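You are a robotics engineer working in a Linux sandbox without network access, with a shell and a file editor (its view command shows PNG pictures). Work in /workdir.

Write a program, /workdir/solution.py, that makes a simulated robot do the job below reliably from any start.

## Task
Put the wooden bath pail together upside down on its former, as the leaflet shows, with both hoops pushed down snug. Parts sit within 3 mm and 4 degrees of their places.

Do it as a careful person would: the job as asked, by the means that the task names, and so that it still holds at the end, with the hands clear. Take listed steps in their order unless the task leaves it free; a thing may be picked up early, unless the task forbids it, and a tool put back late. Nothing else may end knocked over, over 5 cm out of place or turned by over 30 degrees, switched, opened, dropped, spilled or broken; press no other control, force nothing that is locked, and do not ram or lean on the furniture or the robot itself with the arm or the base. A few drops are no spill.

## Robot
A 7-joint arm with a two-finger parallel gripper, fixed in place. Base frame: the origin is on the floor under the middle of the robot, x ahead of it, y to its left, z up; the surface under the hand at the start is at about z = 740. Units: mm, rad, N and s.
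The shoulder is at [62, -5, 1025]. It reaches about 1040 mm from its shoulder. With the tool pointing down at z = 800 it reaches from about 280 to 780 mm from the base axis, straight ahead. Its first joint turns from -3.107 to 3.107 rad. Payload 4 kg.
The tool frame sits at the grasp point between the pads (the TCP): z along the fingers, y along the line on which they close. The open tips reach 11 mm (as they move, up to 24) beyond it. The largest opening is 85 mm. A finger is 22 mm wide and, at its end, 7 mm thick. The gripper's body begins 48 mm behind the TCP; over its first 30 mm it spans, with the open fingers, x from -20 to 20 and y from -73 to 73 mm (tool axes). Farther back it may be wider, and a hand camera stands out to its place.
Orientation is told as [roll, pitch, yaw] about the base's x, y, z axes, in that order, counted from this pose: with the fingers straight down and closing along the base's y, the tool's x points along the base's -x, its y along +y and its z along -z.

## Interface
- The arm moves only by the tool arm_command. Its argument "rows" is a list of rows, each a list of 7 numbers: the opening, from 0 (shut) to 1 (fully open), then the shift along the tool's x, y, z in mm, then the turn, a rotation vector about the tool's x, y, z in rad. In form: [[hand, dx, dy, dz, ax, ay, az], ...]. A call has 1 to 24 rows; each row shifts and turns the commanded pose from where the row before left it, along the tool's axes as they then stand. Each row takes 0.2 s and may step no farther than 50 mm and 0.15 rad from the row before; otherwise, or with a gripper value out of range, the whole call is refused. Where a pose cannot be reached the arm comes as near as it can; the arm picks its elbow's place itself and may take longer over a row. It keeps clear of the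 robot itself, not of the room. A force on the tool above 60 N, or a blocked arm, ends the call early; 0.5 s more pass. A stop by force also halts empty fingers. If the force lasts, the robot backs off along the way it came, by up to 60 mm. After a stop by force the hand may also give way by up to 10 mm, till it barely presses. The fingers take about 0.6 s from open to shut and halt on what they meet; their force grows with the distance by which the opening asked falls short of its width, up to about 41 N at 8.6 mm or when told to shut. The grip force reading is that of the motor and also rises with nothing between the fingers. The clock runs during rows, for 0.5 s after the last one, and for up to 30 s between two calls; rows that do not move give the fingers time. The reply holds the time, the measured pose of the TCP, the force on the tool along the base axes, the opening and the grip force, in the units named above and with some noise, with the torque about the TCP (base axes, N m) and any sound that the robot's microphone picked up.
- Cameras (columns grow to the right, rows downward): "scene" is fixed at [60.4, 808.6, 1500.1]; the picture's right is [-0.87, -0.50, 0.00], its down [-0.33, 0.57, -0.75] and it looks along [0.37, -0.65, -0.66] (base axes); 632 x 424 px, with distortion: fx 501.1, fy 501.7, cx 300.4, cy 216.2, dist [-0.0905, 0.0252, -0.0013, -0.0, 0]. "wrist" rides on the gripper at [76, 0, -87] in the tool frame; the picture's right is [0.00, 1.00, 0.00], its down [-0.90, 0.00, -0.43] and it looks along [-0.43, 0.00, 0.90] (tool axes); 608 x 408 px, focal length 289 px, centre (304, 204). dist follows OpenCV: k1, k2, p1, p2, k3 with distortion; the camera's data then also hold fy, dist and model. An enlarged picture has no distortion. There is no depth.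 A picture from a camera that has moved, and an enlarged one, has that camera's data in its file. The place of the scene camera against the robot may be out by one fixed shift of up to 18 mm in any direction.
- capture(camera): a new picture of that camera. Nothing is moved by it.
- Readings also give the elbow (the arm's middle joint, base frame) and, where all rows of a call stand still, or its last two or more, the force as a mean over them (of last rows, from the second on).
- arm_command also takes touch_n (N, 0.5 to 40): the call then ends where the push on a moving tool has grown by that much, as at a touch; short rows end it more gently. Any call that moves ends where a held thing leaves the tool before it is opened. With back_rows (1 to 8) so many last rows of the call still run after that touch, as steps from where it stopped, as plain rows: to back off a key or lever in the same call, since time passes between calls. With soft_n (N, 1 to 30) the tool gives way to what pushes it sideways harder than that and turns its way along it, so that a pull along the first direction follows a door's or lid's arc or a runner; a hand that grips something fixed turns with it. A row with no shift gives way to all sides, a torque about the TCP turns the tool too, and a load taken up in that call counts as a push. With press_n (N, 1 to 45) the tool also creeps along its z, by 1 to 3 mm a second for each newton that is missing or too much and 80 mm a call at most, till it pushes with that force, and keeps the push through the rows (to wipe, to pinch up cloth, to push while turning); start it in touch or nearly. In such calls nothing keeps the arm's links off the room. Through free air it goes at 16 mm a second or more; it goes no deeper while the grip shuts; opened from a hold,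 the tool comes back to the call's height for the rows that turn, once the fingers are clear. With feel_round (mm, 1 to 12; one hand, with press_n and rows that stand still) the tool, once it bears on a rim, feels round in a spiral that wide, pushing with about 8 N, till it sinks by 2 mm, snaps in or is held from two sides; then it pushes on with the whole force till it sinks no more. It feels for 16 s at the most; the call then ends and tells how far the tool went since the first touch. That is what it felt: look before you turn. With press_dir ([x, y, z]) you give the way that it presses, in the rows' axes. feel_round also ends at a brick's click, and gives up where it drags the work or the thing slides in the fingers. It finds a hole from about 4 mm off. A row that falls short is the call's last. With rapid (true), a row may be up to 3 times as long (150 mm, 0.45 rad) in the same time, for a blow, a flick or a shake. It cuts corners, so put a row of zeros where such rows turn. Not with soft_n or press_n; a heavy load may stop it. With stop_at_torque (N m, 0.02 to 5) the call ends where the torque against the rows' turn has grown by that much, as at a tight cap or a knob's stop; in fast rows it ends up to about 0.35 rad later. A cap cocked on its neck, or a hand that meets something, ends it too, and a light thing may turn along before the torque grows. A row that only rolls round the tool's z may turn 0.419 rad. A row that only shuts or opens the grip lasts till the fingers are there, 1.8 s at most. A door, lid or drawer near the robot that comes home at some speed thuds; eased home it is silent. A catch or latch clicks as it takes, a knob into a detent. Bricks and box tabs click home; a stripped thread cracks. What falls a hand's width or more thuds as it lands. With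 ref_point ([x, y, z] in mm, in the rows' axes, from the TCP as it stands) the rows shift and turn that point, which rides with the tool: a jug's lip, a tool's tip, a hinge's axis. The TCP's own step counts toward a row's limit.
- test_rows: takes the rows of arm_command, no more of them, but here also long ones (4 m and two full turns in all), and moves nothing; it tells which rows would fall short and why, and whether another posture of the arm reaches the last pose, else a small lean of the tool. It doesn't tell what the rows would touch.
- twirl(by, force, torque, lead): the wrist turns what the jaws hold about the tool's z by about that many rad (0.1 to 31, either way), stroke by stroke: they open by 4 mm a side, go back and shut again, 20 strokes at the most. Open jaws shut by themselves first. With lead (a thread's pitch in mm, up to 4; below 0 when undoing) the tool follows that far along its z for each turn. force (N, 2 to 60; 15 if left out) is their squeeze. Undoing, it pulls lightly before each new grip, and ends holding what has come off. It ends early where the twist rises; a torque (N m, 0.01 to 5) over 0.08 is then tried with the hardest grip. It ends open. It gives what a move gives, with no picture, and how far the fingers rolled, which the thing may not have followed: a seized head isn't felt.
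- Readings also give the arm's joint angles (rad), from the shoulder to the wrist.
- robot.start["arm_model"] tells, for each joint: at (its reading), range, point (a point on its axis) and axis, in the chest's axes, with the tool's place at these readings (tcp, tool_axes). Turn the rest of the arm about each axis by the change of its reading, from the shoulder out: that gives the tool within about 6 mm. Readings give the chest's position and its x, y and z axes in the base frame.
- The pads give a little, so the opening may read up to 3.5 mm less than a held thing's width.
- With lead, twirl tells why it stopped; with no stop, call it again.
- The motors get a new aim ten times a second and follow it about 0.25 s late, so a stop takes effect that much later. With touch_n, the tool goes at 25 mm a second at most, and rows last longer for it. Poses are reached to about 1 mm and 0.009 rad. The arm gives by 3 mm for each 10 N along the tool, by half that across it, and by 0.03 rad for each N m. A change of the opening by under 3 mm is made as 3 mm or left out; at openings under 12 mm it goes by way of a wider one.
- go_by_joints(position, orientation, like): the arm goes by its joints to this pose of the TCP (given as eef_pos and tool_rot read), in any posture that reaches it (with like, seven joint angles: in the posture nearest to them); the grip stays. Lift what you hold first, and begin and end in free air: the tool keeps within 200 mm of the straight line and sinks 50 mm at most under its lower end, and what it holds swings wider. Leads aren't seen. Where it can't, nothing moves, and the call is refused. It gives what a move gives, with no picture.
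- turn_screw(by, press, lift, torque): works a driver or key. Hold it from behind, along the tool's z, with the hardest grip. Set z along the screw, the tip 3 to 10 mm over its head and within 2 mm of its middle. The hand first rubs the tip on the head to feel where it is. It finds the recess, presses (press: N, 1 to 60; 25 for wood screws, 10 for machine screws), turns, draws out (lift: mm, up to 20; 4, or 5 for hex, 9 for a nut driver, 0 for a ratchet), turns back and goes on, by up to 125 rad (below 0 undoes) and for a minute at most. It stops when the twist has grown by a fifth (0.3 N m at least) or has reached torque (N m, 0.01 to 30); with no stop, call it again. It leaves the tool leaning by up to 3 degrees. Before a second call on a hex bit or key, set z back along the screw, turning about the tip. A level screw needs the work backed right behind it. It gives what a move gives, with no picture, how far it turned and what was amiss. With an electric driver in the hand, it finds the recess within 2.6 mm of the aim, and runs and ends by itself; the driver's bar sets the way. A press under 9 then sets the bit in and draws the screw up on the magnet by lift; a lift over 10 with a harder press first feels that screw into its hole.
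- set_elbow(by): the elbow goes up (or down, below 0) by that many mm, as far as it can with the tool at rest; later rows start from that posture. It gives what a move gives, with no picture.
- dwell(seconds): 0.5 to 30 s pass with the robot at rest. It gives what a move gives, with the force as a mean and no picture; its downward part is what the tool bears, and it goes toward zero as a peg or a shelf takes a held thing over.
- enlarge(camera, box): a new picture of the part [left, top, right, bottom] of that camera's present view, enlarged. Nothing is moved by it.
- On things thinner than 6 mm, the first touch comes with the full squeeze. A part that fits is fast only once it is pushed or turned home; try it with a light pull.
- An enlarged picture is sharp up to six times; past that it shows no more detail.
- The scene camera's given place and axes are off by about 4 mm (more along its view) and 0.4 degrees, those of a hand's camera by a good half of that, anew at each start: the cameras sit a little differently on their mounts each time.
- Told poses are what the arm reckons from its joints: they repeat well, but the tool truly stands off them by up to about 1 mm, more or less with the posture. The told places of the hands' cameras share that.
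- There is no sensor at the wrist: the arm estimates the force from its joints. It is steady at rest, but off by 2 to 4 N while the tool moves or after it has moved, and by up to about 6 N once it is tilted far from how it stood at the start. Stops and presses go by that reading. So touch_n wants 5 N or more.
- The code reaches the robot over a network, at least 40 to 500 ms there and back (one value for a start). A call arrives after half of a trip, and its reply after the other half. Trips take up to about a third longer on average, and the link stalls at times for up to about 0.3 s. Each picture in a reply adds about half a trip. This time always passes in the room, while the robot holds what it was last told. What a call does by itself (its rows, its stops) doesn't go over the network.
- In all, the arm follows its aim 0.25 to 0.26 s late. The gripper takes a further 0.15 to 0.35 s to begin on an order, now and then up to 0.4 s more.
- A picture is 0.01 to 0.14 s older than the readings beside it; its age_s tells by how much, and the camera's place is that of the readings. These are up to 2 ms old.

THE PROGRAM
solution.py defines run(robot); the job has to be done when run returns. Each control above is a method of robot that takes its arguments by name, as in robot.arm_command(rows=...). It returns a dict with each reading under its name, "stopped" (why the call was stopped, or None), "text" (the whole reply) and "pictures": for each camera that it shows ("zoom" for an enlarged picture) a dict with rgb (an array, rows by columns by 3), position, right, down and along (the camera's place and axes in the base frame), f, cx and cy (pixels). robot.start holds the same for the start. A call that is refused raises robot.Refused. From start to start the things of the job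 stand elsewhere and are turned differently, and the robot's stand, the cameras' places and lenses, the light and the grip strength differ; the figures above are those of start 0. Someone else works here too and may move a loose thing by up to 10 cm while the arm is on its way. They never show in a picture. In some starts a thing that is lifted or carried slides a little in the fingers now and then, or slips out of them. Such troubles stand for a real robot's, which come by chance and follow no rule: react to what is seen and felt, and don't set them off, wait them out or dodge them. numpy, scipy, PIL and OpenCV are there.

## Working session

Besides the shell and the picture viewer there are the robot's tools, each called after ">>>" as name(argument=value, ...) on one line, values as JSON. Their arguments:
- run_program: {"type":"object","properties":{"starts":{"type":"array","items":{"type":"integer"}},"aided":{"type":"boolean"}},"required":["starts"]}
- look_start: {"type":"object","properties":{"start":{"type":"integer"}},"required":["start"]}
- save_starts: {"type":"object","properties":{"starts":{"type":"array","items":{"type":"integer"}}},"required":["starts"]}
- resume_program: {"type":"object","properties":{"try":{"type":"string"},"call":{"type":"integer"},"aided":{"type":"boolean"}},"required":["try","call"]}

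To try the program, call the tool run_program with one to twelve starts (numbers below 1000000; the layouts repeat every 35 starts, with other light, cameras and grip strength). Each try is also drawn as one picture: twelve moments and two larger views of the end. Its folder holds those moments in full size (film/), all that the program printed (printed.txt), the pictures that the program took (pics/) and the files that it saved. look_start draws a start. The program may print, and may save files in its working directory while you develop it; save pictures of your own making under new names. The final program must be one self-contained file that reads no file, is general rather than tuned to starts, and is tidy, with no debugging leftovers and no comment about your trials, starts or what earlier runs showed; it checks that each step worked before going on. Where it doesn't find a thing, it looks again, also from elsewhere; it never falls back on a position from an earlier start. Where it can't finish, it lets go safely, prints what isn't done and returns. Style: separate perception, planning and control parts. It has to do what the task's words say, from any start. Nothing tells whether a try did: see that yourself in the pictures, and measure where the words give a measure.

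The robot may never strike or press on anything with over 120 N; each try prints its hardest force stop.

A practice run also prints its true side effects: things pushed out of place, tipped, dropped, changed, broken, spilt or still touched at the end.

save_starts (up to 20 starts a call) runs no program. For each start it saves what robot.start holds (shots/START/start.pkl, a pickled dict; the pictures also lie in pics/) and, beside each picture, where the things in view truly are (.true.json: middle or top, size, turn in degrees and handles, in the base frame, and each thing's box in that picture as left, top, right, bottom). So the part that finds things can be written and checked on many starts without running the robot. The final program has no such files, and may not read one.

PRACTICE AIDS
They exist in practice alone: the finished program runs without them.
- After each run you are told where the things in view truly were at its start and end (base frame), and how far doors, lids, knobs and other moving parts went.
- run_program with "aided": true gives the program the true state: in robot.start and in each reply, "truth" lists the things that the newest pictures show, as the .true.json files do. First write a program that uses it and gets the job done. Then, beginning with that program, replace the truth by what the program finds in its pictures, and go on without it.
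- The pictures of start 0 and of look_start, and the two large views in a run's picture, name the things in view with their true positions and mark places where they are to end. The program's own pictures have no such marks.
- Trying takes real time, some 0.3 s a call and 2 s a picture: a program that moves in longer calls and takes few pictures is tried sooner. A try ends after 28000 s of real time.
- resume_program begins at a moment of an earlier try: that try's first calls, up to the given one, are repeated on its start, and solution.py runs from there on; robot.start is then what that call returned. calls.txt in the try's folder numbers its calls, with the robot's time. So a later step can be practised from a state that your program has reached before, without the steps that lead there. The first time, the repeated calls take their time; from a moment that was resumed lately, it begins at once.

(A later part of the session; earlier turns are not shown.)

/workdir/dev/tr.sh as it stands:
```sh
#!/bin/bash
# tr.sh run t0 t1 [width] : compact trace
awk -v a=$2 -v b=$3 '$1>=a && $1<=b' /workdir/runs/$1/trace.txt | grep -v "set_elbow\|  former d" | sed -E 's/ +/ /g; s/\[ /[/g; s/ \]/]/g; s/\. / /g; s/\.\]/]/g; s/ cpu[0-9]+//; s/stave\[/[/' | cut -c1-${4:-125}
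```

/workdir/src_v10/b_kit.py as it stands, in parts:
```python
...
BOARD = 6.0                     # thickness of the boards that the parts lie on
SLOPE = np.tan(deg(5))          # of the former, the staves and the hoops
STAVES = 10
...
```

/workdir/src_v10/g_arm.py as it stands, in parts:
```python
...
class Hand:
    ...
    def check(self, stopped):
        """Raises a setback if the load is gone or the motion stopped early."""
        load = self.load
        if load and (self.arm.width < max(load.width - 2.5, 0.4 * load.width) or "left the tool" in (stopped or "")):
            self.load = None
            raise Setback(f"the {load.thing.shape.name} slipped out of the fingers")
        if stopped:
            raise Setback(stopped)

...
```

>>> run_program(starts=[1024,1025,1026,1027,1028,1029,1030,1032,1035,1036,1037,1038])

```text
start 1024: the program ran to its end; ended at 1094 s after 609 calls; force stops 0; side effects: none; picture: runs/041_start1024/film.png
truly, at the start (base frame, mm): pail former middle [460.0, -41.0, 789.0], turned 101.0 degrees; pail bottom middle [434.0, -299.0, 791.0], turned -88.0 degrees; pail stave middle [347.0, 391.0, 796.0], turned -176.0 degrees; pail stave middle [506.0, 310.0, 760.0], turned 154.0 degrees; pail stave middle [358.0, 228.0, 796.0], turned -178.0 degrees; pail stave middle [500.0, 405.0, 752.0], turned 114.0 degrees; pail stave middle [365.0, 140.0, 796.0], turned -176.0 degrees; pail stave middle [407.0, 395.0, 796.0], turned -176.0 degrees; pail stave middle [412.0, 333.0, 796.0], turned -176.0 degrees; pail stave middle [416.0, 270.0, 796.0], turned -176.0 degrees; pail stave middle [479.0, 204.0, 752.0], turned -94.0 degrees; pail stave middle [425.0, 144.0, 796.0], turned -176.0 degrees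; thin copper hoop middle [605.0, 259.0, 752.0], turned 8.0 degrees; broad copper hoop middle [584.0, -316.0, 756.0], turned -103.0 degrees; stave rack middle [492.0, 275.0, 758.0], turned -86.0 degrees
truly, at the end (base frame, mm): pail former middle [350.0, 94.0, 789.0], turned 106.0 degrees; pail bottom middle [350.0, 94.0, 843.0], turned -83.0 degrees; pail stave middle [343.0, 173.0, 808.0], turned 95.0 degrees; pail stave middle [277.0, 64.0, 808.0], turned -158.0 degrees; pail stave middle [422.0, 125.0, 808.0], turned 23.0 degrees; pail stave middle [308.0, 27.0, 808.0], turned -122.0 degrees; pail stave middle [402.0, 35.0, 808.0], turned -49.0 degrees; pail stave middle [390.0, 161.0, 808.0], turned 59.0 degrees; pail stave middle [298.0, 154.0, 808.0], turned 131.0 degrees; pail stave middle [427.0, 76.0, 808.0], turned -13.0 degrees; pail stave middle [273.0, 112.0, 808.0], turned 167.0 degrees; pail stave middle [356.0, 15.0, 808.0], turned -85.0 degrees; thin copper hoop middle [350.0, 94.0, 785.0], turned -27.0 degrees; broad copper hoop middle [350.0, 94.0, 832.0], turned -76.0 degrees; stave rack middle [478.0, 346.0, 758.0], turned -96.0 degrees
The pail is together.
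t 1094 calls 609 pics 185 cpu 80

start 1025: the program ran to its end; ended at 1021 s after 493 calls; force stops 0; side effects: none; picture: runs/041_start1025/film.png
truly, at the start (base frame, mm): pail former middle [606.0, -49.0, 789.0], turned -93.0 degrees; pail bottom middle [536.0, -318.0, 791.0], turned -89.0 degrees; pail stave middle [471.0, 415.0, 796.0], turned 178.0 degrees; pail stave middle [468.0, 352.0, 796.0], turned 178.0 degrees; pail stave middle [466.0, 289.0, 796.0], turned 178.0 degrees; pail stave middle [463.0, 226.0, 796.0], turned 178.0 degrees; pail stave middle [650.0, 165.0, 753.0], turned -179.0 degrees; pail stave middle [531.0, 412.0, 796.0], turned 178.0 degrees; pail stave middle [528.0, 349.0, 796.0], turned 178.0 degrees; pail stave middle [526.0, 286.0, 796.0], turned 178.0 degrees; pail stave middle [523.0, 224.0, 796.0], turned 178.0 degrees; pail stave middle [610.0, 106.0, 754.0], turned -124.0 degrees; thin copper hoop middle [682.0, 342.0, 752.0], turned 170.0 degrees; broad copper hoop middle [725.0, -391.0, 756.0], turned -166.0 degrees; stave rack middle [602.0, 283.0, 758.0], turned -92.0 degrees
truly, at the end (base frame, mm): pail former middle [606.0, -49.0, 789.0], turned -93.0 degrees; pail bottom middle [606.0, -49.0, 843.0], turned -78.0 degrees; pail stave middle [531.0, -24.0, 808.0], turned 162.0 degrees; pail stave middle [606.0, 30.0, 808.0], turned 90.0 degrees; pail stave middle [681.0, -24.0, 808.0], turned 18.0 degrees; pail stave middle [653.0, -112.0, 808.0], turned -54.0 degrees; pail stave middle [560.0, -112.0, 808.0], turned -126.0 degrees; pail stave middle [560.0, 15.0, 808.0], turned 125.0 degrees; pail stave middle [653.0, 15.0, 808.0], turned 54.0 degrees; pail stave middle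 [681.0, -73.0, 808.0], turned -18.0 degrees; pail stave middle [606.0, -127.0, 808.0], turned -90.0 degrees; pail stave middle [531.0, -73.0, 808.0], turned -162.0 degrees; thin copper hoop middle [606.0, -49.0, 783.0], turned 131.0 degrees; broad copper hoop middle [606.0, -49.0, 832.0], turned -66.0 degrees; hoop board middle [622.0, -362.0, 763.0], turned -89.0 degrees; stave rack middle [602.0, 283.0, 758.0], turned -92.0 degrees
The pail is together.
t 1021 calls 493 pics 133 cpu 66

start 1026: the program ran to its end; ended at 715 s after 419 calls; force stops 0; side effects: none; picture: runs/041_start1026/film.png
truly, at the start (base frame, mm): pail former middle [626.0, 11.0, 789.0], turned -84.0 degrees; pail bottom middle [545.0, -257.0, 791.0], turned -82.0 degrees; pail stave middle [477.0, 452.0, 796.0], turned 177.0 degrees; pail stave middle [474.0, 389.0, 796.0], turned 177.0 degrees; pail stave middle [472.0, 326.0, 796.0], turned 177.0 degrees; pail stave middle [469.0, 263.0, 796.0], turned 177.0 degrees; pail stave middle [466.0, 200.0, 796.0], turned 177.0 degrees; pail stave middle [617.0, 424.0, 752.0], turned -5.0 degrees; pail stave middle [534.0, 386.0, 796.0], turned 177.0 degrees; pail stave middle [532.0, 323.0, 796.0], turned 177.0 degrees; pail stave middle [529.0, 260.0, 796.0], turned 177.0 degrees; pail stave middle [526.0, 197.0, 796.0], turned 177.0 degrees; thin copper hoop middle [663.0, 263.0, 752.0], turned -176.0 degrees; broad copper hoop middle [722.0, -250.0, 756.0], turned -163.0 degrees; hoop board middle [635.0, -290.0, 763.0], turned -82.0 degrees
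truly, at the end (base frame, mm): pail former middle [626.0, 11.0, 789.0], turned -84.0 degrees; pail bottom middle [626.0, 11.0, 843.0], turned -62.0 degrees; pail stave middle [551.0, -13.0, 808.0], turned -162.0 degrees; pail stave middle [552.0, 35.0, 808.0], turned 162.0 degrees; pail stave middle [627.0, 89.0, 808.0], turned 90.0 degrees; pail stave middle [701.0, 35.0, 808.0], turned 18.0 degrees; pail stave middle [672.0, -53.0, 808.0], turned -54.0 degrees; pail stave middle [580.0, -53.0, 808.0], turned -127.0 degrees; pail stave middle [580.0, 74.0, 808.0], turned 126.0 degrees; pail stave middle [673.0, 74.0, 808.0], turned 53.0 degrees; pail stave middle [701.0, -14.0, 808.0], turned -18.0 degrees; pail stave middle [626.0, -68.0, 808.0], turned -90.0 degrees; thin copper hoop middle [626.0, 11.0, 780.0], turned 165.0 degrees; broad copper hoop middle [626.0, 11.0, 829.0], turned -92.0 degrees; hoop board middle [635.0, -290.0, 763.0], turned -82.0 degrees; stave rack middle [608.0, 320.0, 758.0], turned -93.0 degrees
The pail is together.
t 715 calls 419 pics 115 cpu 48

start 1027: the program ran to its end; ended at 651 s after 388 calls; force stops 0; side effects: none; picture: runs/041_start1027/film.png
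truly, at the start (base frame, mm): pail former middle [598.0, 112.0, 789.0], turned -93.0 degrees; pail bottom middle [516.0, -129.0, 791.0], turned -87.0 degrees; pail stave middle [449.0, 531.0, 796.0], turned -178.0 degrees; pail stave middle [451.0, 468.0, 796.0], turned -178.0 degrees; pail stave middle [453.0, 405.0, 796.0], turned -178.0 degrees; pail stave middle [455.0, 342.0, 796.0], turned -178.0 degrees; pail stave middle [457.0, 280.0, 796.0], turned -178.0 degrees; pail stave middle [509.0, 533.0, 796.0], turned -178.0 degrees; pail stave middle [511.0, 470.0, 796.0], turned -178.0 degrees; pail stave middle [513.0, 407.0, 796.0], turned -178.0 degrees; pail stave middle [515.0, 344.0, 796.0], turned -178.0 degrees; pail stave middle [517.0, 281.0, 796.0], turned -178.0 degrees; thin copper hoop middle [704.0, 414.0, 752.0], turned 148.0 degrees; broad copper hoop middle [721.0, -227.0, 756.0], turned -150.0 degrees; stave rack middle [589.0, 410.0, 758.0], turned -88.0 degrees
truly, at the end (base frame, mm): pail former middle [598.0, 112.0, 789.0], turned -93.0 degrees; pail bottom middle [598.0, 112.0, 843.0], turned -76.0 degrees; pail stave middle [551.0, 49.0, 808.0], turned -126.0 degrees; pail stave middle [523.0, 137.0, 808.0], turned 162.0 degrees; pail stave middle [598.0, 191.0, 808.0], turned 90.0 degrees; pail stave middle [673.0, 137.0, 808.0], turned 18.0 degrees; pail stave middle [645.0, 49.0, 808.0], turned -54.0 degrees; pail stave middle [523.0, 88.0, 808.0], turned -163.0 degrees; pail stave middle [552.0, 176.0, 808.0], turned 126.0 degrees; pail stave middle [644.0, 176.0, 808.0], turned 54.0 degrees; pail stave middle [673.0, 88.0, 808.0], turned -18.0 degrees; pail stave middle [598.0, 34.0, 808.0], turned -90.0 degrees; thin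 copper hoop middle [598.0, 112.0, 782.0], turned 67.0 degrees; broad copper hoop middle [598.0, 112.0, 831.0], turned -69.0 degrees; stave rack middle [589.0, 410.0, 758.0], turned -88.0 degrees; bath pail leaflet middle [992.0, 145.0, 873.0], turned -96.0 degrees
The pail is together.
t 651 calls 388 pics 107 cpu 34

start 1028: the program ran to its end; ended at 805 s after 466 calls; force stops 0; side effects: none; picture: runs/041_start1028/film.png
truly, at the start (base frame, mm): pail former middle [582.0, -39.0, 789.0], turned -91.0 degrees; pail bottom middle [467.0, -311.0, 791.0], turned -91.0 degrees; pail stave middle [440.0, 398.0, 796.0], turned 179.0 degrees; pail stave middle [439.0, 335.0, 796.0], turned 179.0 degrees; pail stave middle [437.0, 272.0, 796.0], turned 179.0 degrees; pail stave middle [436.0, 209.0, 796.0], turned 179.0 degrees; pail stave middle [434.0, 146.0, 796.0], turned 179.0 degrees; pail stave middle [500.0, 397.0, 796.0], turned 179.0 degrees; pail stave middle [552.0, 377.0, 752.0], turned 90.0 degrees; pail stave middle [497.0, 271.0, 796.0], turned 179.0 degrees; pail stave middle [496.0, 208.0, 796.0], turned 179.0 degrees; pail stave middle [494.0, 145.0, 796.0], turned 179.0 degrees; thin copper hoop middle [638.0, 227.0, 752.0], turned -91.0 degrees; broad copper hoop middle [621.0, -360.0, 756.0], turned -38.0 degrees
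truly, at the end (base frame, mm): pail former middle [582.0, -39.0, 789.0], turned -91.0 degrees; pail bottom middle [582.0, -39.0, 843.0], turned -72.0 degrees; pail stave middle [507.0, -64.0, 808.0], turned -162.0 degrees; pail stave middle [536.0, 25.0, 808.0], turned 126.0 degrees; pail stave middle [583.0, 39.0, 808.0], turned 89.0 degrees; pail stave middle [657.0, -15.0, 808.0], turned 18.0 degrees; pail stave middle [629.0, -103.0, 808.0], turned -54.0 degrees; pail stave middle [508.0, -14.0, 808.0], turned 162.0 degrees; pail stave middle [536.0, -103.0, 808.0], turned -126.0 degrees; pail stave middle [629.0, 24.0, 808.0], turned 54.0 degrees; pail stave middle [657.0, -64.0, 808.0], turned -18.0 degrees; pail stave middle [582.0, -118.0, 808.0], turned -90.0 degrees; thin copper hoop middle [582.0, -39.0, 783.0], turned -71.0 degrees; broad copper hoop middle [582.0, -39.0, 832.0], turned -8.0 degrees; bath pail leaflet middle [926.0, -27.0, 873.0], turned -99.0 degrees; hoop board middle [551.0, -357.0, 763.0], turned -91.0 degrees
The pail is together.
t 805 calls 466 pics 136 cpu 65

start 1029: the program ran to its end; ended at 899 s after 449 calls; force stops 0; side effects: none; picture: runs/041_start1029/film.png
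truly, at the start (base frame, mm): pail former middle [517.0, 111.0, 789.0], turned -97.0 degrees; pail bottom middle [452.0, -141.0, 791.0], turned -97.0 degrees; pail stave middle [361.0, 536.0, 796.0], turned -172.0 degrees; pail stave middle [369.0, 473.0, 796.0], turned -172.0 degrees; pail stave middle [377.0, 411.0, 796.0], turned -172.0 degrees; pail stave middle [385.0, 348.0, 796.0], turned -172.0 degrees; pail stave middle [394.0, 286.0, 796.0], turned -172.0 degrees; pail stave middle [420.0, 544.0, 796.0], turned -172.0 degrees; pail stave middle [428.0, 481.0, 796.0], turned -172.0 degrees; pail stave middle [437.0, 419.0, 796.0], turned -172.0 degrees; pail stave middle [445.0, 356.0, 796.0], turned -172.0 degrees; pail stave middle [453.0, 294.0, 796.0], turned -172.0 degrees; thin copper hoop middle [601.0, 424.0, 752.0], turned -24.0 degrees; broad copper hoop middle [648.0, -251.0, 756.0], turned -30.0 degrees; hoop board middle [530.0, -196.0, 763.0], turned -97.0 degrees; bath pail leaflet middle [857.0, 116.0, 873.0], turned -84.0 degrees
truly, at the end (base frame, mm): pail former middle [517.0, 111.0, 789.0], turned -97.0 degrees; pail bottom middle [517.0, 111.0, 843.0], turned -88.0 degrees; pail stave middle [470.0, 48.0, 808.0], turned -127.0 degrees; pail stave middle [442.0, 136.0, 808.0], turned 162.0 degrees; pail stave middle [517.0, 190.0, 808.0], turned 89.0 degrees; pail stave middle [592.0, 135.0, 808.0], turned 17.0 degrees; pail stave middle [562.0, 47.0, 808.0], turned -55.0 degrees; pail stave middle [442.0, 88.0, 808.0], turned -162.0 degrees; pail stave middle [471.0, 175.0, 808.0], turned 125.0 degrees; pail stave middle [564.0, 174.0, 808.0], turned 53.0 degrees; pail stave middle [591.0, 86.0, 808.0], turned -19.0 degrees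; pail stave middle [516.0, 33.0, 808.0], turned -90.0 degrees; thin copper hoop middle [517.0, 111.0, 780.0], turned -34.0 degrees; broad copper hoop middle [517.0, 111.0, 831.0], turned 49.0 degrees; hoop board middle [530.0, -196.0, 763.0], turned -97.0 degrees; stave rack middle [512.0, 429.0, 758.0], turned -82.0 degrees
The pail is together.
t 899 calls 449 pics 134 cpu 75

start 1030: the program ran to its end; ended at 1509 s after 685 calls; force stops 0; side effects: none; picture: runs/041_start1030/film.png
truly, at the start (base frame, mm): pail former middle [668.0, 59.0, 789.0], turned -84.0 degrees; pail bottom middle [576.0, -177.0, 791.0], turned -93.0 degrees; pail stave middle [500.0, 485.0, 796.0], turned -173.0 degrees; pail stave middle [508.0, 423.0, 796.0], turned -173.0 degrees; pail stave middle [515.0, 360.0, 796.0], turned -173.0 degrees; pail stave middle [523.0, 298.0, 796.0], turned -173.0 degrees; pail stave middle [530.0, 235.0, 796.0], turned -173.0 degrees; pail stave middle [560.0, 492.0, 796.0], turned -173.0 degrees; pail stave middle [617.0, 511.0, 752.0], turned -109.0 degrees; pail stave middle [575.0, 367.0, 796.0], turned -173.0 degrees; pail stave middle [582.0, 305.0, 796.0], turned -173.0 degrees; pail stave middle [590.0, 242.0, 796.0], turned -173.0 degrees; thin copper hoop middle [726.0, 356.0, 752.0], turned 15.0 degrees; broad copper hoop middle [790.0, -312.0, 755.0], turned 83.0 degrees; stave rack middle [650.0, 376.0, 758.0], turned -83.0 degrees
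truly, at the end (base frame, mm): pail former middle [668.0, 59.0, 789.0], turned -84.0 degrees; pail bottom middle [668.0, 59.0, 843.0], turned -73.0 degrees; pail stave middle [623.0, 123.0, 808.0], turned 125.0 degrees; pail stave middle [715.0, 122.0, 808.0], turned 53.0 degrees; pail stave middle [743.0, 82.0, 808.0], turned 17.0 degrees; pail stave middle [713.0, -5.0, 808.0], turned -55.0 degrees; pail stave middle [667.0, -19.0, 808.0], turned -91.0 degrees; pail stave middle [669.0, 137.0, 808.0], turned 89.0 degrees; pail stave middle [593.0, 36.0, 808.0], turned -163.0 degrees; pail stave middle [742.0, 34.0, 808.0], turned -19.0 degrees; pail stave middle [594.0, 84.0, 808.0], turned 161.0 degrees; pail stave middle [621.0, -4.0, 808.0], turned -127.0 degrees; thin copper hoop middle [668.0, 59.0, 780.0], turned -15.0 degrees; broad copper hoop middle [668.0, 59.0, 828.0], turned 164.0 degrees; hoop board middle [658.0, -227.0, 763.0], turned -93.0 degrees; stave rack middle [649.0, 377.0, 758.0], turned -83.0 degrees
The pail is together.
t 1509 calls 685 pics 201 cpu 103

start 1032: the program ran to its end; ended at 903 s after 506 calls; force stops 0; side effects: none; picture: runs/041_start1032/film.png
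truly, at the start (base frame, mm): pail former middle [570.0, -3.0, 789.0], turned -88.0 degrees; pail bottom middle [468.0, -249.0, 791.0], turned -95.0 degrees; pail stave middle [419.0, 436.0, 796.0], turned 180.0 degrees; pail stave middle [419.0, 373.0, 796.0], turned 180.0 degrees; pail stave middle [419.0, 310.0, 796.0], turned 180.0 degrees; pail stave middle [419.0, 247.0, 796.0], turned 180.0 degrees; pail stave middle [419.0, 184.0, 796.0], turned 180.0 degrees; pail stave middle [479.0, 436.0, 796.0], turned 180.0 degrees; pail stave middle [562.0, 416.0, 752.0], turned -76.0 degrees; pail stave middle [479.0, 310.0, 796.0], turned 180.0 degrees; pail stave middle [479.0, 247.0, 796.0], turned 180.0 degrees; pail stave middle [479.0, 184.0, 796.0], turned 180.0 degrees; thin copper hoop middle [621.0, 270.0, 752.0], turned -90.0 degrees; broad copper hoop middle [657.0, -323.0, 756.0], turned -174.0 degrees; hoop board middle [548.0, -301.0, 763.0], turned -95.0 degrees
truly, at the end (base frame, mm): pail former middle [570.0, -3.0, 789.0], turned -88.0 degrees; pail bottom middle [570.0, -3.0, 843.0], turned -85.0 degrees; pail stave middle [495.0, -26.0, 808.0], turned -163.0 degrees; pail stave middle [525.0, 61.0, 808.0], turned 125.0 degrees; pail stave middle [571.0, 76.0, 808.0], turned 90.0 degrees; pail stave middle [645.0, 21.0, 808.0], turned 18.0 degrees; pail stave middle [616.0, -67.0, 808.0], turned -54.0 degrees; pail stave middle [496.0, 22.0, 808.0], turned 161.0 degrees; pail stave middle [524.0, -66.0, 808.0], turned -126.0 degrees; pail stave middle [617.0, 61.0, 808.0], turned 53.0 degrees; pail stave middle [645.0, -27.0, 808.0], turned -18.0 degrees; pail stave middle [570.0, -81.0, 808.0], turned -90.0 degrees; thin copper hoop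 middle [570.0, -3.0, 783.0], turned -170.0 degrees; broad copper hoop middle [570.0, -3.0, 832.0], turned -103.0 degrees; hoop board middle [548.0, -301.0, 763.0], turned -95.0 degrees; bath pail leaflet middle [883.0, 22.0, 873.0], turned -79.0 degrees
The pail is together.
t 903 calls 506 pics 143 cpu 63

start 1035: the program ran to its end; ended at 1059 s after 510 calls; force stops 0; side effects: none; picture: runs/041_start1035/film.png
truly, at the start (base frame, mm): pail former middle [613.0, 62.0, 789.0], turned -81.0 degrees; pail bottom middle [544.0, -229.0, 791.0], turned -84.0 degrees; pail stave middle [612.0, 440.0, 752.0], turned 90.0 degrees; pail stave middle [493.0, 426.0, 796.0], turned 179.0 degrees; pail stave middle [492.0, 363.0, 796.0], turned 179.0 degrees; pail stave middle [491.0, 300.0, 796.0], turned 179.0 degrees; pail stave middle [434.0, 139.0, 746.0], turned 88.0 degrees; pail stave middle [590.0, 529.0, 768.0], turned 23.0 degrees; pail stave middle [553.0, 425.0, 796.0], turned 179.0 degrees; pail stave middle [552.0, 362.0, 796.0], turned 179.0 degrees; pail stave middle [551.0, 299.0, 796.0], turned 179.0 degrees; pail stave middle [551.0, 236.0, 796.0], turned 179.0 degrees; thin copper hoop middle [694.0, 320.0, 752.0], turned -91.0 degrees; broad copper hoop middle [696.0, -249.0, 756.0], turned 171.0 degrees; stave rack middle [628.0, 361.0, 758.0], turned -91.0 degrees
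truly, at the end (base frame, mm): pail former middle [613.0, 62.0, 789.0], turned -81.0 degrees; pail bottom middle [613.0, 62.0, 843.0], turned -75.0 degrees; pail stave middle [538.0, 39.0, 808.0], turned -162.0 degrees; pail stave middle [567.0, 126.0, 808.0], turned 126.0 degrees; pail stave middle [659.0, 126.0, 808.0], turned 54.0 degrees; pail stave middle [687.0, 37.0, 808.0], turned -19.0 degrees; pail stave middle [566.0, -1.0, 808.0], turned -127.0 degrees; pail stave middle [538.0, 87.0, 808.0], turned 162.0 degrees; pail stave middle [613.0, 141.0, 808.0], turned 90.0 degrees; pail stave middle [687.0, 86.0, 808.0], turned 18.0 degrees; pail stave middle [658.0, -2.0, 808.0], turned -55.0 degrees; pail stave middle [612.0, -16.0, 808.0], turned -91.0 degrees; thin copper hoop middle [613.0, 62.0, 783.0], turned -121.0 degrees; broad copper hoop middle [613.0, 62.0, 832.0], turned -159.0 degrees; hoop board middle [633.0, -265.0, 763.0], turned -84.0 degrees; stave rack middle [628.0, 361.0, 758.0], turned -91.0 degrees
The pail is together.
t 1059 calls 510 pics 152 cpu 77

start 1036: the program ran to its end; ended at 1020 s after 500 calls; force stops 0; side effects: none; picture: runs/041_start1036/film.png
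truly, at the start (base frame, mm): pail former middle [624.0, -40.0, 789.0], turned -94.0 degrees; pail bottom middle [508.0, -278.0, 791.0], turned -90.0 degrees; pail stave middle [474.0, 385.0, 796.0], turned -177.0 degrees; pail stave middle [478.0, 322.0, 796.0], turned -177.0 degrees; pail stave middle [482.0, 259.0, 796.0], turned -177.0 degrees; pail stave middle [485.0, 196.0, 796.0], turned -177.0 degrees; pail stave middle [441.0, 90.0, 756.0], turned -92.0 degrees; pail stave middle [534.0, 388.0, 796.0], turned -177.0 degrees; pail stave middle [613.0, 372.0, 752.0], turned 81.0 degrees; pail stave middle [541.0, 262.0, 796.0], turned -177.0 degrees; pail stave middle [545.0, 200.0, 796.0], turned -177.0 degrees; pail stave middle [549.0, 137.0, 796.0], turned -177.0 degrees; thin copper hoop middle [686.0, 230.0, 752.0], turned -87.0 degrees; broad copper hoop middle [704.0, -305.0, 756.0], turned 89.0 degrees; stave rack middle [617.0, 267.0, 758.0], turned -87.0 degrees
truly, at the end (base frame, mm): pail former middle [581.0, 96.0, 789.0], turned -97.0 degrees; pail bottom middle [581.0, 96.0, 843.0], turned -72.0 degrees; pail stave middle [509.0, 126.0, 808.0], turned 157.0 degrees; pail stave middle [587.0, 174.0, 808.0], turned 86.0 degrees; pail stave middle [632.0, 156.0, 808.0], turned 49.0 degrees; pail stave middle [654.0, 66.0, 808.0], turned -22.0 degrees; pail stave middle [530.0, 36.0, 808.0], turned -131.0 degrees; pail stave middle [540.0, 163.0, 808.0], turned 122.0 degrees; pail stave middle [505.0, 77.0, 808.0], turned -166.0 degrees; pail stave middle [658.0, 115.0, 808.0], turned 14.0 degrees; pail stave middle [623.0, 29.0, 808.0], turned -58.0 degrees; pail stave middle [576.0, 17.0, 808.0], turned -94.0 degrees; thin copper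 hoop middle [581.0, 96.0, 783.0], turned -79.0 degrees; broad copper hoop middle [581.0, 96.0, 831.0], turned -124.0 degrees; stave rack middle [603.0, 360.0, 758.0], turned -89.0 degrees; hoop board middle [593.0, -323.0, 763.0], turned -90.0 degrees
The pail is together.
t 1020 calls 500 pics 143 cpu 60

start 1037: the program ran to its end; ended at 819 s after 427 calls; force stops 0; side effects: none; picture: runs/041_start1037/film.png
truly, at the start (base frame, mm): pail former middle [519.0, 65.0, 789.0], turned 11.0 degrees; pail bottom middle [474.0, -209.0, 791.0], turned -81.0 degrees; pail stave middle [418.0, 497.0, 796.0], turned -178.0 degrees; pail stave middle [420.0, 435.0, 796.0], turned -178.0 degrees; pail stave middle [565.0, 508.0, 752.0], turned -85.0 degrees; pail stave middle [423.0, 309.0, 796.0], turned -178.0 degrees; pail stave middle [425.0, 246.0, 796.0], turned -178.0 degrees; pail stave middle [478.0, 499.0, 796.0], turned -178.0 degrees; pail stave middle [480.0, 436.0, 796.0], turned -178.0 degrees; pail stave middle [481.0, 373.0, 796.0], turned -178.0 degrees; pail stave middle [483.0, 310.0, 796.0], turned -178.0 degrees; pail stave middle [485.0, 247.0, 796.0], turned -178.0 degrees; thin copper hoop middle [625.0, 337.0, 752.0], turned -88.0 degrees; broad copper hoop middle [651.0, -301.0, 756.0], turned 91.0 degrees; stave rack middle [557.0, 375.0, 758.0], turned -88.0 degrees
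truly, at the end (base frame, mm): pail former middle [519.0, 65.0, 789.0], turned 11.0 degrees; pail bottom middle [519.0, 65.0, 843.0], turned -81.0 degrees; pail stave middle [444.0, 41.0, 808.0], turned -163.0 degrees; pail stave middle [473.0, 129.0, 808.0], turned 125.0 degrees; pail stave middle [472.0, 2.0, 808.0], turned -126.0 degrees; pail stave middle [594.0, 89.0, 808.0], turned 17.0 degrees; pail stave middle [565.0, 1.0, 808.0], turned -55.0 degrees; pail stave middle [444.0, 90.0, 808.0], turned 162.0 degrees; pail stave middle [520.0, 144.0, 808.0], turned 89.0 degrees; pail stave middle [566.0, 128.0, 808.0], turned 54.0 degrees; pail stave middle [593.0, 40.0, 808.0], turned -18.0 degrees; pail stave middle [518.0, -14.0, 808.0], turned -91.0 degrees; thin copper hoop middle [519.0, 65.0, 780.0], turned 171.0 degrees; broad copper hoop middle [519.0, 65.0, 831.0], turned -169.0 degrees; hoop board middle [565.0, -240.0, 763.0], turned -81.0 degrees; stave rack middle [558.0, 376.0, 758.0], turned -89.0 degrees
The pail is together.
t 819 calls 427 pics 117 cpu 49

start 1038: the program ran to its end; ended at 768 s after 436 calls; force stops 0; side effects: none; picture: runs/041_start1038/film.png
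truly, at the start (base frame, mm): pail former middle [555.0, 61.0, 789.0], turned -92.0 degrees; pail bottom middle [486.0, -236.0, 791.0], turned -92.0 degrees; pail stave middle [412.0, 492.0, 796.0], turned -175.0 degrees; pail stave middle [417.0, 429.0, 796.0], turned -175.0 degrees; pail stave middle [422.0, 366.0, 796.0], turned -175.0 degrees; pail stave middle [427.0, 303.0, 796.0], turned -175.0 degrees; pail stave middle [432.0, 241.0, 796.0], turned -175.0 degrees; pail stave middle [471.0, 497.0, 796.0], turned -175.0 degrees; pail stave middle [542.0, 492.0, 752.0], turned -96.0 degrees; pail stave middle [482.0, 371.0, 796.0], turned -175.0 degrees; pail stave middle [487.0, 308.0, 796.0], turned -175.0 degrees; pail stave middle [492.0, 246.0, 796.0], turned -175.0 degrees; thin copper hoop middle [663.0, 341.0, 752.0], turned 103.0 degrees; broad copper hoop middle [646.0, -256.0, 756.0], turned -91.0 degrees; hoop board middle [570.0, -284.0, 763.0], turned -92.0 degrees; stave rack middle [557.0, 377.0, 758.0], turned -85.0 degrees
truly, at the end (base frame, mm): pail former middle [555.0, 61.0, 789.0], turned -92.0 degrees; pail bottom middle [555.0, 61.0, 843.0], turned -81.0 degrees; pail stave middle [480.0, 37.0, 808.0], turned -162.0 degrees; pail stave middle [509.0, 125.0, 808.0], turned 126.0 degrees; pail stave middle [556.0, 140.0, 808.0], turned 90.0 degrees; pail stave middle [630.0, 85.0, 808.0], turned 18.0 degrees; pail stave middle [601.0, -3.0, 808.0], turned -54.0 degrees; pail stave middle [480.0, 86.0, 808.0], turned 162.0 degrees; pail stave middle [509.0, -3.0, 808.0], turned -126.0 degrees; pail stave middle [602.0, 125.0, 808.0], turned 54.0 degrees; pail stave middle [630.0, 37.0, 808.0], turned -18.0 degrees; pail stave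 middle [555.0, -18.0, 808.0], turned -90.0 degrees; thin copper hoop middle [555.0, 61.0, 783.0], turned 82.0 degrees; broad copper hoop middle [555.0, 61.0, 832.0], turned -61.0 degrees; hoop board middle [570.0, -284.0, 763.0], turned -92.0 degrees; stave rack middle [557.0, 377.0, 758.0], turned -85.0 degrees
The pail is together.
t 768 calls 436 pics 120 cpu 50
```

```bash
cd /workdir; for d in runs/041_*; do echo "$d $(grep SETBACK $d/trace.txt | sed -E 's/ +SETBACK//; s/the stave //; s/out of the fingers//' | cut -c1-60 | tr '\n' ';')"; done; dev/tr.sh 041_start1024 0 260 140 | grep -v "found \|put \["; echo; dev/tr.sh 041_start1036 0 260 140 | grep -v "found \|put \["
```

```text
runs/041_start1024 296 slipped ;940 the broad hoop is not seen in the fingers;946 the broad hoop slipped ;972 the former is not found;
runs/041_start1025 
runs/041_start1026 
runs/041_start1027 
runs/041_start1028 
runs/041_start1029 
runs/041_start1030 197 slipped ;286 slipped ;794 slipped ;1233 the thin hoop slipped ;
runs/041_start1032 361 slipped ;533 slipped ;
runs/041_start1035 505 slipped ;897 something is in the way;
runs/041_start1036 
runs/041_start1037 
runs/041_start1038 
0 == survey call 0 pic 0
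0 == overview call 0 pic 0
30 put bottom[433.6 -298.4 786.4] t0.6 s0.78
30 put thin hoop[581.1 -316.7 741.8] t2.2 s0.46
30 put broad hoop[582.9 -315.5 746.8] t0.5 s0.58
30 board former[459.5 -40.8 758] t0.0 s0.67
30 board rack[492.3 275.5 746] t0.0 s0.41
30 board hoop board[519.2 -339.6 746] t0.0 s0.46
30 == search_staves call 18 pic 9
30 == review call 18 pic 9
50 put rack[492.3 275.5 746] t0.0 s0.41
50 == take_round call 26 pic 13
50 == locate call 26 pic 13
76 put bottom[433.4 -298.7 786.4] t0.6 s0.85
76 put pedestal[433.4 -298.7 786.4] t0.0 s0.00
82 confirm bottom[433.3 -299.5 786.3] t0.4 s0.85 d [-0.1 -0.8 -0.1]
82 take open52 w10.0 cost0.7 z [76 64 -16] at [-59 -49.5 5]
87 ease None [0 -0 0.1] F [-1.4 -1.3 0.9]
95 holding 9.9 9.9
95 == lay_bottom call 41 pic 17
98 inhand bottom[446.2 -56.7 863.4] t0.2 s0.81 d [-0 0.1 2.2] [0.1 0 0.1]
103 ease None [-0.2 0.1 -0.3] F [-2.5 0.4 1.3]
103 put bottom[443.6 -54.2 838.2] t0.1 s0.81
107 == locate call 49 pic 19
119 put bottom[444.3 -52.9 838.4] t0.4 s0.87
119 == centre_bottom call 56 pic 22
122 confirm bottom[444.2 -53.1 838.3] t0.4 s0.87 d [-0.1 -0.2 -0]
126 ease None [0.4 0.2 -0.3] F [-1.3 -1.1 -0.1]
127 put bottom[459.5 -41.3 838.4] t0.4 s0.87
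127 == locate call 61 pic 23
140 put bottom[459.6 -41.1 838.3] t0.3 s0.85
140 == move_stave call 68 pic 26
149 confirm [424.2 143.9 795.6] t0.3 s0.79 y-176 d [0.2 0 -0]
149 take open30 w9.3 cost0.6 z [-9 -1 -100] at [-4.3 0 64.4]
152 ease None [-0.4 0.1 -0.5] F [-0.8 -1.1 0.9]
156 holding 9.1 9.1
156 == set_stave_down call 75 pic 27
161 inhand [459.8 -149.4 831.8] t1.0 s0.85 y-90 d [-0.1 0 0.8] [0.3 0.2 -0.1]
165 ease None [0.3 0.3 -0.1] F [-0.9 -1 1.3]
166 ease None [-0.1 0 -0.2] F [-0.9 -2.2 -0.3]
168 ease None [0.6 -0.1 -0.7] F [-0.5 -2 0.5]
173 == move_stave call 89 pic 31
178 confirm [364.5 139.7 795.8] t0.4 s0.82 y-176 d [0.2 -0.4 -0]
178 take open30 w9.3 cost0.2 z [-9 -0 -100] at [-4.3 0 64.4]
181 ease None [-0.2 -0.2 -1] F [-1.3 -0.5 0.8]
185 holding 9.1 9.1
185 == set_stave_down call 95 pic 32
194 inhand [525.1 -127.8 826.6] t1.4 s0.88 y-54 d [0.2 0.6 6.2] [-0.5 0.9 0.1]
198 ease None [0.3 -0.3 0] F [-1.9 -1.2 0.8]
200 ease None [-0.3 -0.1 0.4] F [-1.8 -0.5 -0.2]
201 ease None [0.2 0 0.6] F [-0.4 -0.5 0.7]
206 == move_stave call 110 pic 36
210 confirm [415.5 269.7 795.7] t0.2 s0.82 y-176 d [-0 0 -0]
210 take open30 w9.3 cost0.1 z [-9 -1 -100] at [-4.3 0 64.4]
213 ease None [1 -0.1 0.3] F [-1.5 -0.9 0.3]
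218 holding 9.1 9.1
218 == set_stave_down call 116 pic 37
224 inhand [564.8 -74.1 832.2] t0.7 s0.86 y-18 d [0.2 -0.1 0.1] [-0.1 -0.2 0.1]
229 ease None [0.1 0.7 0.2] F [-0.8 -0.2 0]
230 ease None [0.2 0.3 0] F [-0.3 -0.5 -0.4]
231 ease None [0.1 0.2 0.3] F [-1 -1.4 0.4]
237 == review call 131 pic 41
246 == move_stave call 137 pic 44
251 confirm [357.6 228.5 795.9] t0.3 s0.82 y-178 d [-0.3 0.1 -0]
251 take open30 w9.3 cost0.2 z [-9 -0 -100] at [-4.3 0 64.4]
254 ease None [-0.2 0 -0.2] F [-0.2 -1 1]
259 holding 9.1 9.1
259 == set_stave_down call 143 pic 45

0 == survey call 0 pic 0
0 == overview call 0 pic 0
40 put bottom[509.1 -278.4 786.7] t0.5 s0.81
40 put thin hoop[686.4 230.1 745.7] t0.9 s0.55
40 put broad hoop[706 -305.9 742.9] t1.0 s0.46
40 board former[624.9 -40.4 758] t0.0 s0.67
40 board rack[618.2 266.8 746] t0.0 s0.45
40 board hoop board[594.2 -323.7 746] t0.0 s0.55
40 == search_staves call 20 pic 9
40 == review call 20 pic 9
60 put rack[618.2 266.8 746] t0.0 s0.45
60 == take_round call 28 pic 13
60 == locate call 28 pic 13
84 put bottom[508.5 -279 787.2] t0.1 s0.87
84 put pedestal[508.5 -279 787.2] t0.0 s0.00
89 confirm bottom[507.9 -278.6 787.1] t0.0 s0.87 d [-0.5 0.4 -0.1]
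89 take open52 w10.0 cost0.3 z [63 76 -16] at [-49.5 -59 5]
94 ease None [-0.3 0.1 -0.3] F [-1.5 -2.7 -2.5]
104 holding 10.0 10.0
104 == lay_bottom call 43 pic 17
107 inhand bottom[618 -58.9 862.8] t0.5 s0.82 d [0 -0.1 3.1] [-0.3 0 -0]
113 ease None [-0.2 0.2 0.1] F [-1.4 -0.1 -2.9]
113 put bottom[617.6 -57.9 838.6] t0.1 s0.82
118 == locate call 51 pic 19
131 put bottom[617.1 -58.6 838.1] t0.5 s0.77
131 == centre_bottom call 57 pic 22
135 confirm bottom[616.9 -58.4 838.1] t0.5 s0.77 d [-0.2 0.2 -0]
140 ease None [0 0.7 0.1] F [0.1 -0.9 -1.4]
142 put bottom[624.3 -39.7 838.1] t0.5 s0.77
142 == locate call 62 pic 23
152 put bottom[624.4 -39.3 839] t0.2 s0.93
152 == move_stave call 68 pic 26
159 confirm [548.9 136.1 796.5] t0.2 s0.86 y-177 d [-0 -0.2 -0]
159 take open30 w9.3 cost0.3 z [-9 -1 -100] at [-4.3 0 64.4]
162 ease None [-0.1 -0.2 0.1] F [0.3 -1 -1.2]
167 holding 9.2 9.2
167 == set_stave_down call 74 pic 27
172 inhand [623.1 -148.7 832.3] t0.8 s0.70 y-90 d [-0.4 -0.1 1.3] [0 -0.1 -0.1]
179 ease None [-0.1 0.2 -0.2] F [0 0.2 -1.2]
180 ease None [-0.4 0.1 0.4] F [0.4 -0.4 -1.3]
181 ease None [-0.2 -0.2 -0.5] F [0 -0.8 -1.6]
188 == move_stave call 88 pic 31
193 confirm [545 199.6 796.2] t0.3 s0.95 y-177 d [-0.3 0.3 -0]
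193 take open30 w9.3 cost0.1 z [-9 -0 -100] at [-4.3 0 64.4]
198 ease None [-0.3 -0.3 0.1] F [0.3 -0.6 -0.6]
202 holding 9.2 9.2
202 == set_stave_down call 94 pic 32
212 inhand [689 -129.2 831.7] t0.8 s0.84 y-54 d [-0.4 -0.1 1] [-0.1 -0.4 -0.1]
218 ease None [-0.5 0.5 -0.3] F [0.4 -0.8 -0.6]
219 ease None [0.1 -0.3 0.7] F [0.5 -0.9 -0.2]
220 ease None [-0.3 -0.2 -0.2] F [0 -0.3 -0.3]
228 == move_stave call 109 pic 36
232 confirm [485.6 195.7 796.3] t0.2 s0.85 y-177 d [0.2 -0.1 -0]
232 take open30 w9.3 cost0.2 z [-9 -0 -100] at [-4.3 0 64.4]
236 ease None [1 -0.4 0.1] F [0.9 -0.2 0.8]
242 holding 9.2 9.2
242 == set_stave_down call 115 pic 37
249 inhand [727.7 -74.6 837.3] t0.7 s0.77 y-18 d [0 0 -3.7] [-0 0 0]
255 inhand [567.5 200.3 847.6] t0.6 s0.73 y3 d [-0.3 0.3 -0.1] [0 -0 0.2]
```

View /workdir/runs/041_start1024/film.png

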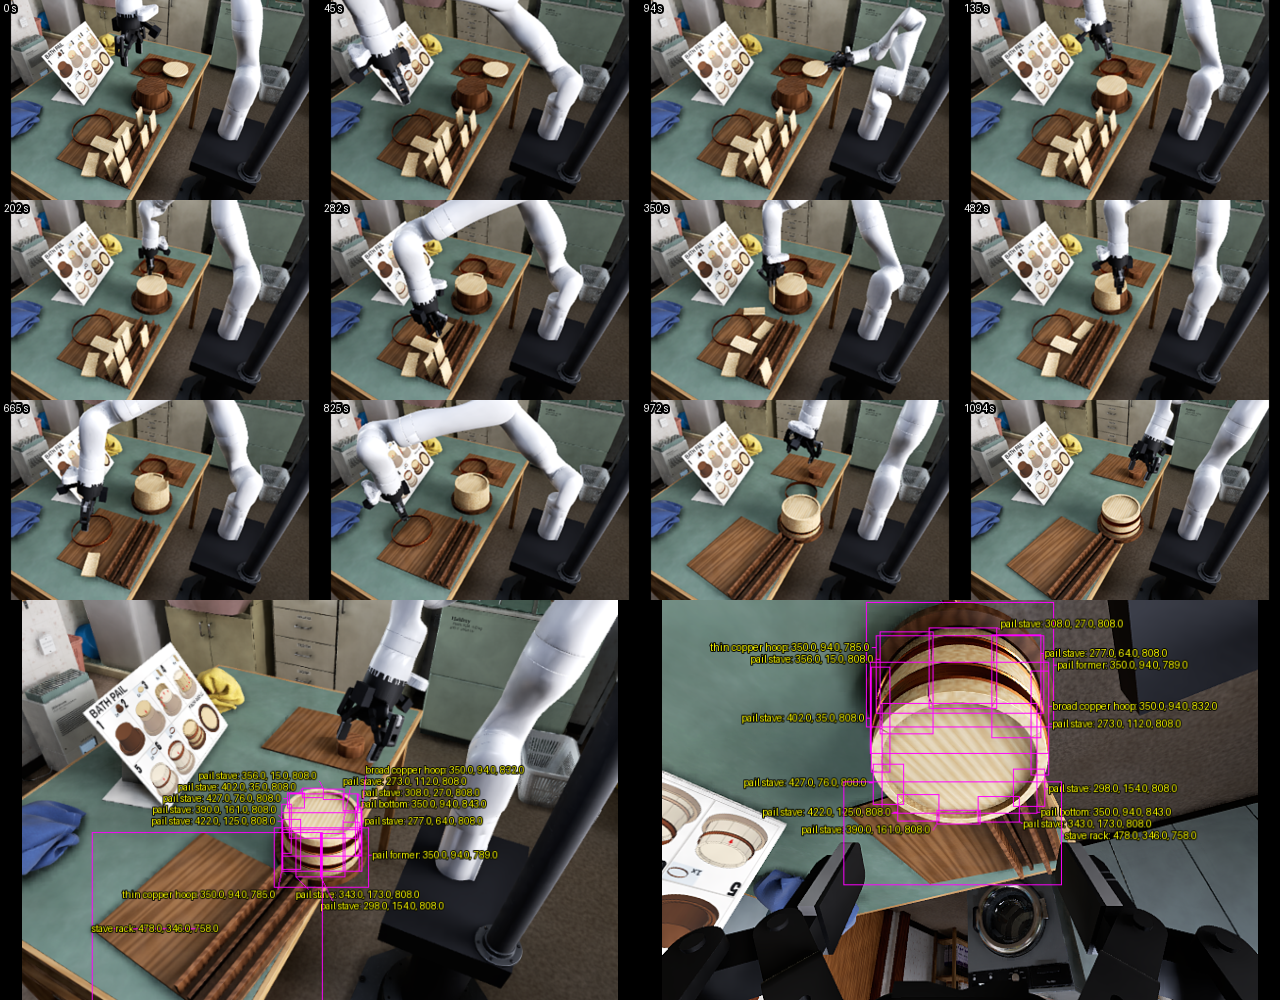

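```bash
cd /workdir && dev/tr.sh 041_start1024 915 1000 170; echo; grep -n "former d" runs/041_start1036/trace.txt | tail -9; dev/tr.sh 041_start1036 770 1030 150 | grep -v "ease"
```

```text
925 put broad hoop[582.7 -316.1 745.9] t0.1 s0.76
929 confirm broad hoop[582.8 -316.2 746] t0.2 s0.76 d [0.1 -0.1 0.1]
929 take open22 w3.5 cost1.4 z [0 0 -100] at [-71.9 -41.5 26.9]
932 ease None [-0.4 -0.2 0.3] F [-0.6 -0.8 1.7]
936 holding 3.9 3.9
936 == lay_hoop call 521 pic 156
940 inhand broad hoop[462.9 -42.9 905.9] t0.8 s0.13 d [0 0 0] [0 -0 -0]
940 SETBACK the broad hoop is not seen in the fingers
940 == recover call 523 pic 157
942 == lay_hoop call 524 pic 157
944 inhand broad hoop[463.2 -41.3 899.9] t9.6 s0.54 d [3 0.2 3.6] [1 -9.8 -0]
944 STOP 528 arm_command stopped in row 5: the held thing left the tool; the commanded pose is [490.0, -8.0, 928.7] [-1.1, -0.4, 0.5] 0.0
946 SETBACK the broad hoop slipped out of the fingers
946 == recover call 528 pic 159
947 == check_boards call 529 pic 159
947 == overview call 529 pic 159
972 SETBACK the former is not found
972 == recover call 543 pic 166
974 == check_boards call 544 pic 166
974 == overview call 544 pic 166
997 put hoop board[518.9 -340.6 746] t0.0 s0.58
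997 put rack[477.9 345.5 746] t0.0 s0.56
997 put broad hoop[440.1 -117.4 740.2] t0.8 s0.58
997 == take_round call 558 pic 173
997 == locate call 558 pic 173

200:611   former d[0.2 0. ] s0.60
243:754   former d[-0.2 -0.1] s0.61
270:818   former d[-0.  -0.4] s0.48
275:846   former d[ 0.2 -0.3] s0.52
284:897   former d[-0.3  0.2] s0.47
295:929   former d[-0.1 -0. ] s0.01
297:946   former d[ 0.9 -0.9] s0.39
302:971   former d[ 0.8 -1.1] s0.54
311:1017   former d[-0.1  0.1] s0.52
772 put [574.6 -103.2 807.4] t1.7 s0.71 r80.2 y-127
772 == look_ring_over call 386 pic 110
772 == review call 386 pic 110
788 put [623.5 -119.3 808.1] t0.1 s0.81 r79.0 y-91
788 put [670.9 -106.1 808] t0.6 s0.89 r80.5 y-56
788 put [699.2 -67.4 808.4] t0.4 s0.84 r79.5 y-18
788 put [701.7 -17.1 808.4] t1.6 s0.72 r80.7 y17
788 put [672.2 23.7 808.2] t0.3 s0.78 r79.9 y54
788 put [627.4 39 808.3] t0.4 s0.80 r79.4 y88
788 put [579.6 24.8 807.5] t0.0 s0.85 r79.1 y125
788 put [549.6 -14.9 807.7] t1.8 s0.81 r79.0 y161
788 put [548.4 -62.4 808.1] t1.0 s0.80 r79.1 y-163
788 put [575 -102.6 808.1] t1.5 s0.81 r79.4 y-128
788 == take_round call 394 pic 114
788 == locate call 394 pic 114
801 put thin hoop[686.3 230.5 746.8] t0.3 s0.78
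806 confirm thin hoop[686.1 230.1 746.7] t0.3 s0.78 d [-0.1 -0.3 -0.1]
806 take open22 w3.5 cost0.1 z [5 -8 -100] at [43.5 -75.4 26.9]
814 holding 3.6 3.6
814 == lay_hoop call 406 pic 118
818 inhand thin hoop[622.8 -40.1 901.6] t0.2 s0.79 d [-0.2 0.1 1.5] [0.1 0 0]
825 put thin hoop[624.3 -40.5 777.5] t0.0 s0.00
828 == push_hoop call 414 pic 120
828 == gauge call 414 pic 120
846 put thin hoop[624.9 -40.9 776] t0.5 s0.76
880 == gauge call 436 pic 123
897 put thin hoop[624.7 -40.8 776.3] t0.5 s0.76
897 == take_round call 443 pic 126
897 == locate call 443 pic 126
912 put broad hoop[704.3 -306 746.7] t0.2 s0.68
916 confirm broad hoop[704.2 -306.1 746.7] t0.2 s0.68 d [-0.1 -0.1 -0]
916 take open22 w3.5 cost0.1 z [-8 4 -100] at [-71.9 41.5 26.9]
924 holding 4.0 4.0
924 == lay_hoop call 455 pic 130
929 inhand broad hoop[624.7 -41.3 901.9] t10.2 s0.64 d [-0 0.1 1] [1.3 10.3 0]
946 inhand broad hoop[581.4 96.7 905.5] t3.2 s0.64 d [-0.6 0.2 -2.5] [0.7 -3.4 -0.1]
953 put broad hoop[581.3 96.3 821.5] t0.0 s0.00
956 == push_hoop call 472 pic 137
956 == gauge call 472 pic 137
971 put broad hoop[582.2 95.1 828] t3.2 s0.60
1003 == gauge call 493 pic 140
1017 put thin hoop[582.4 95.1 776] t0.5 s0.67
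1017 put broad hoop[582.4 95.1 820.8] t0.5 s0.82
```

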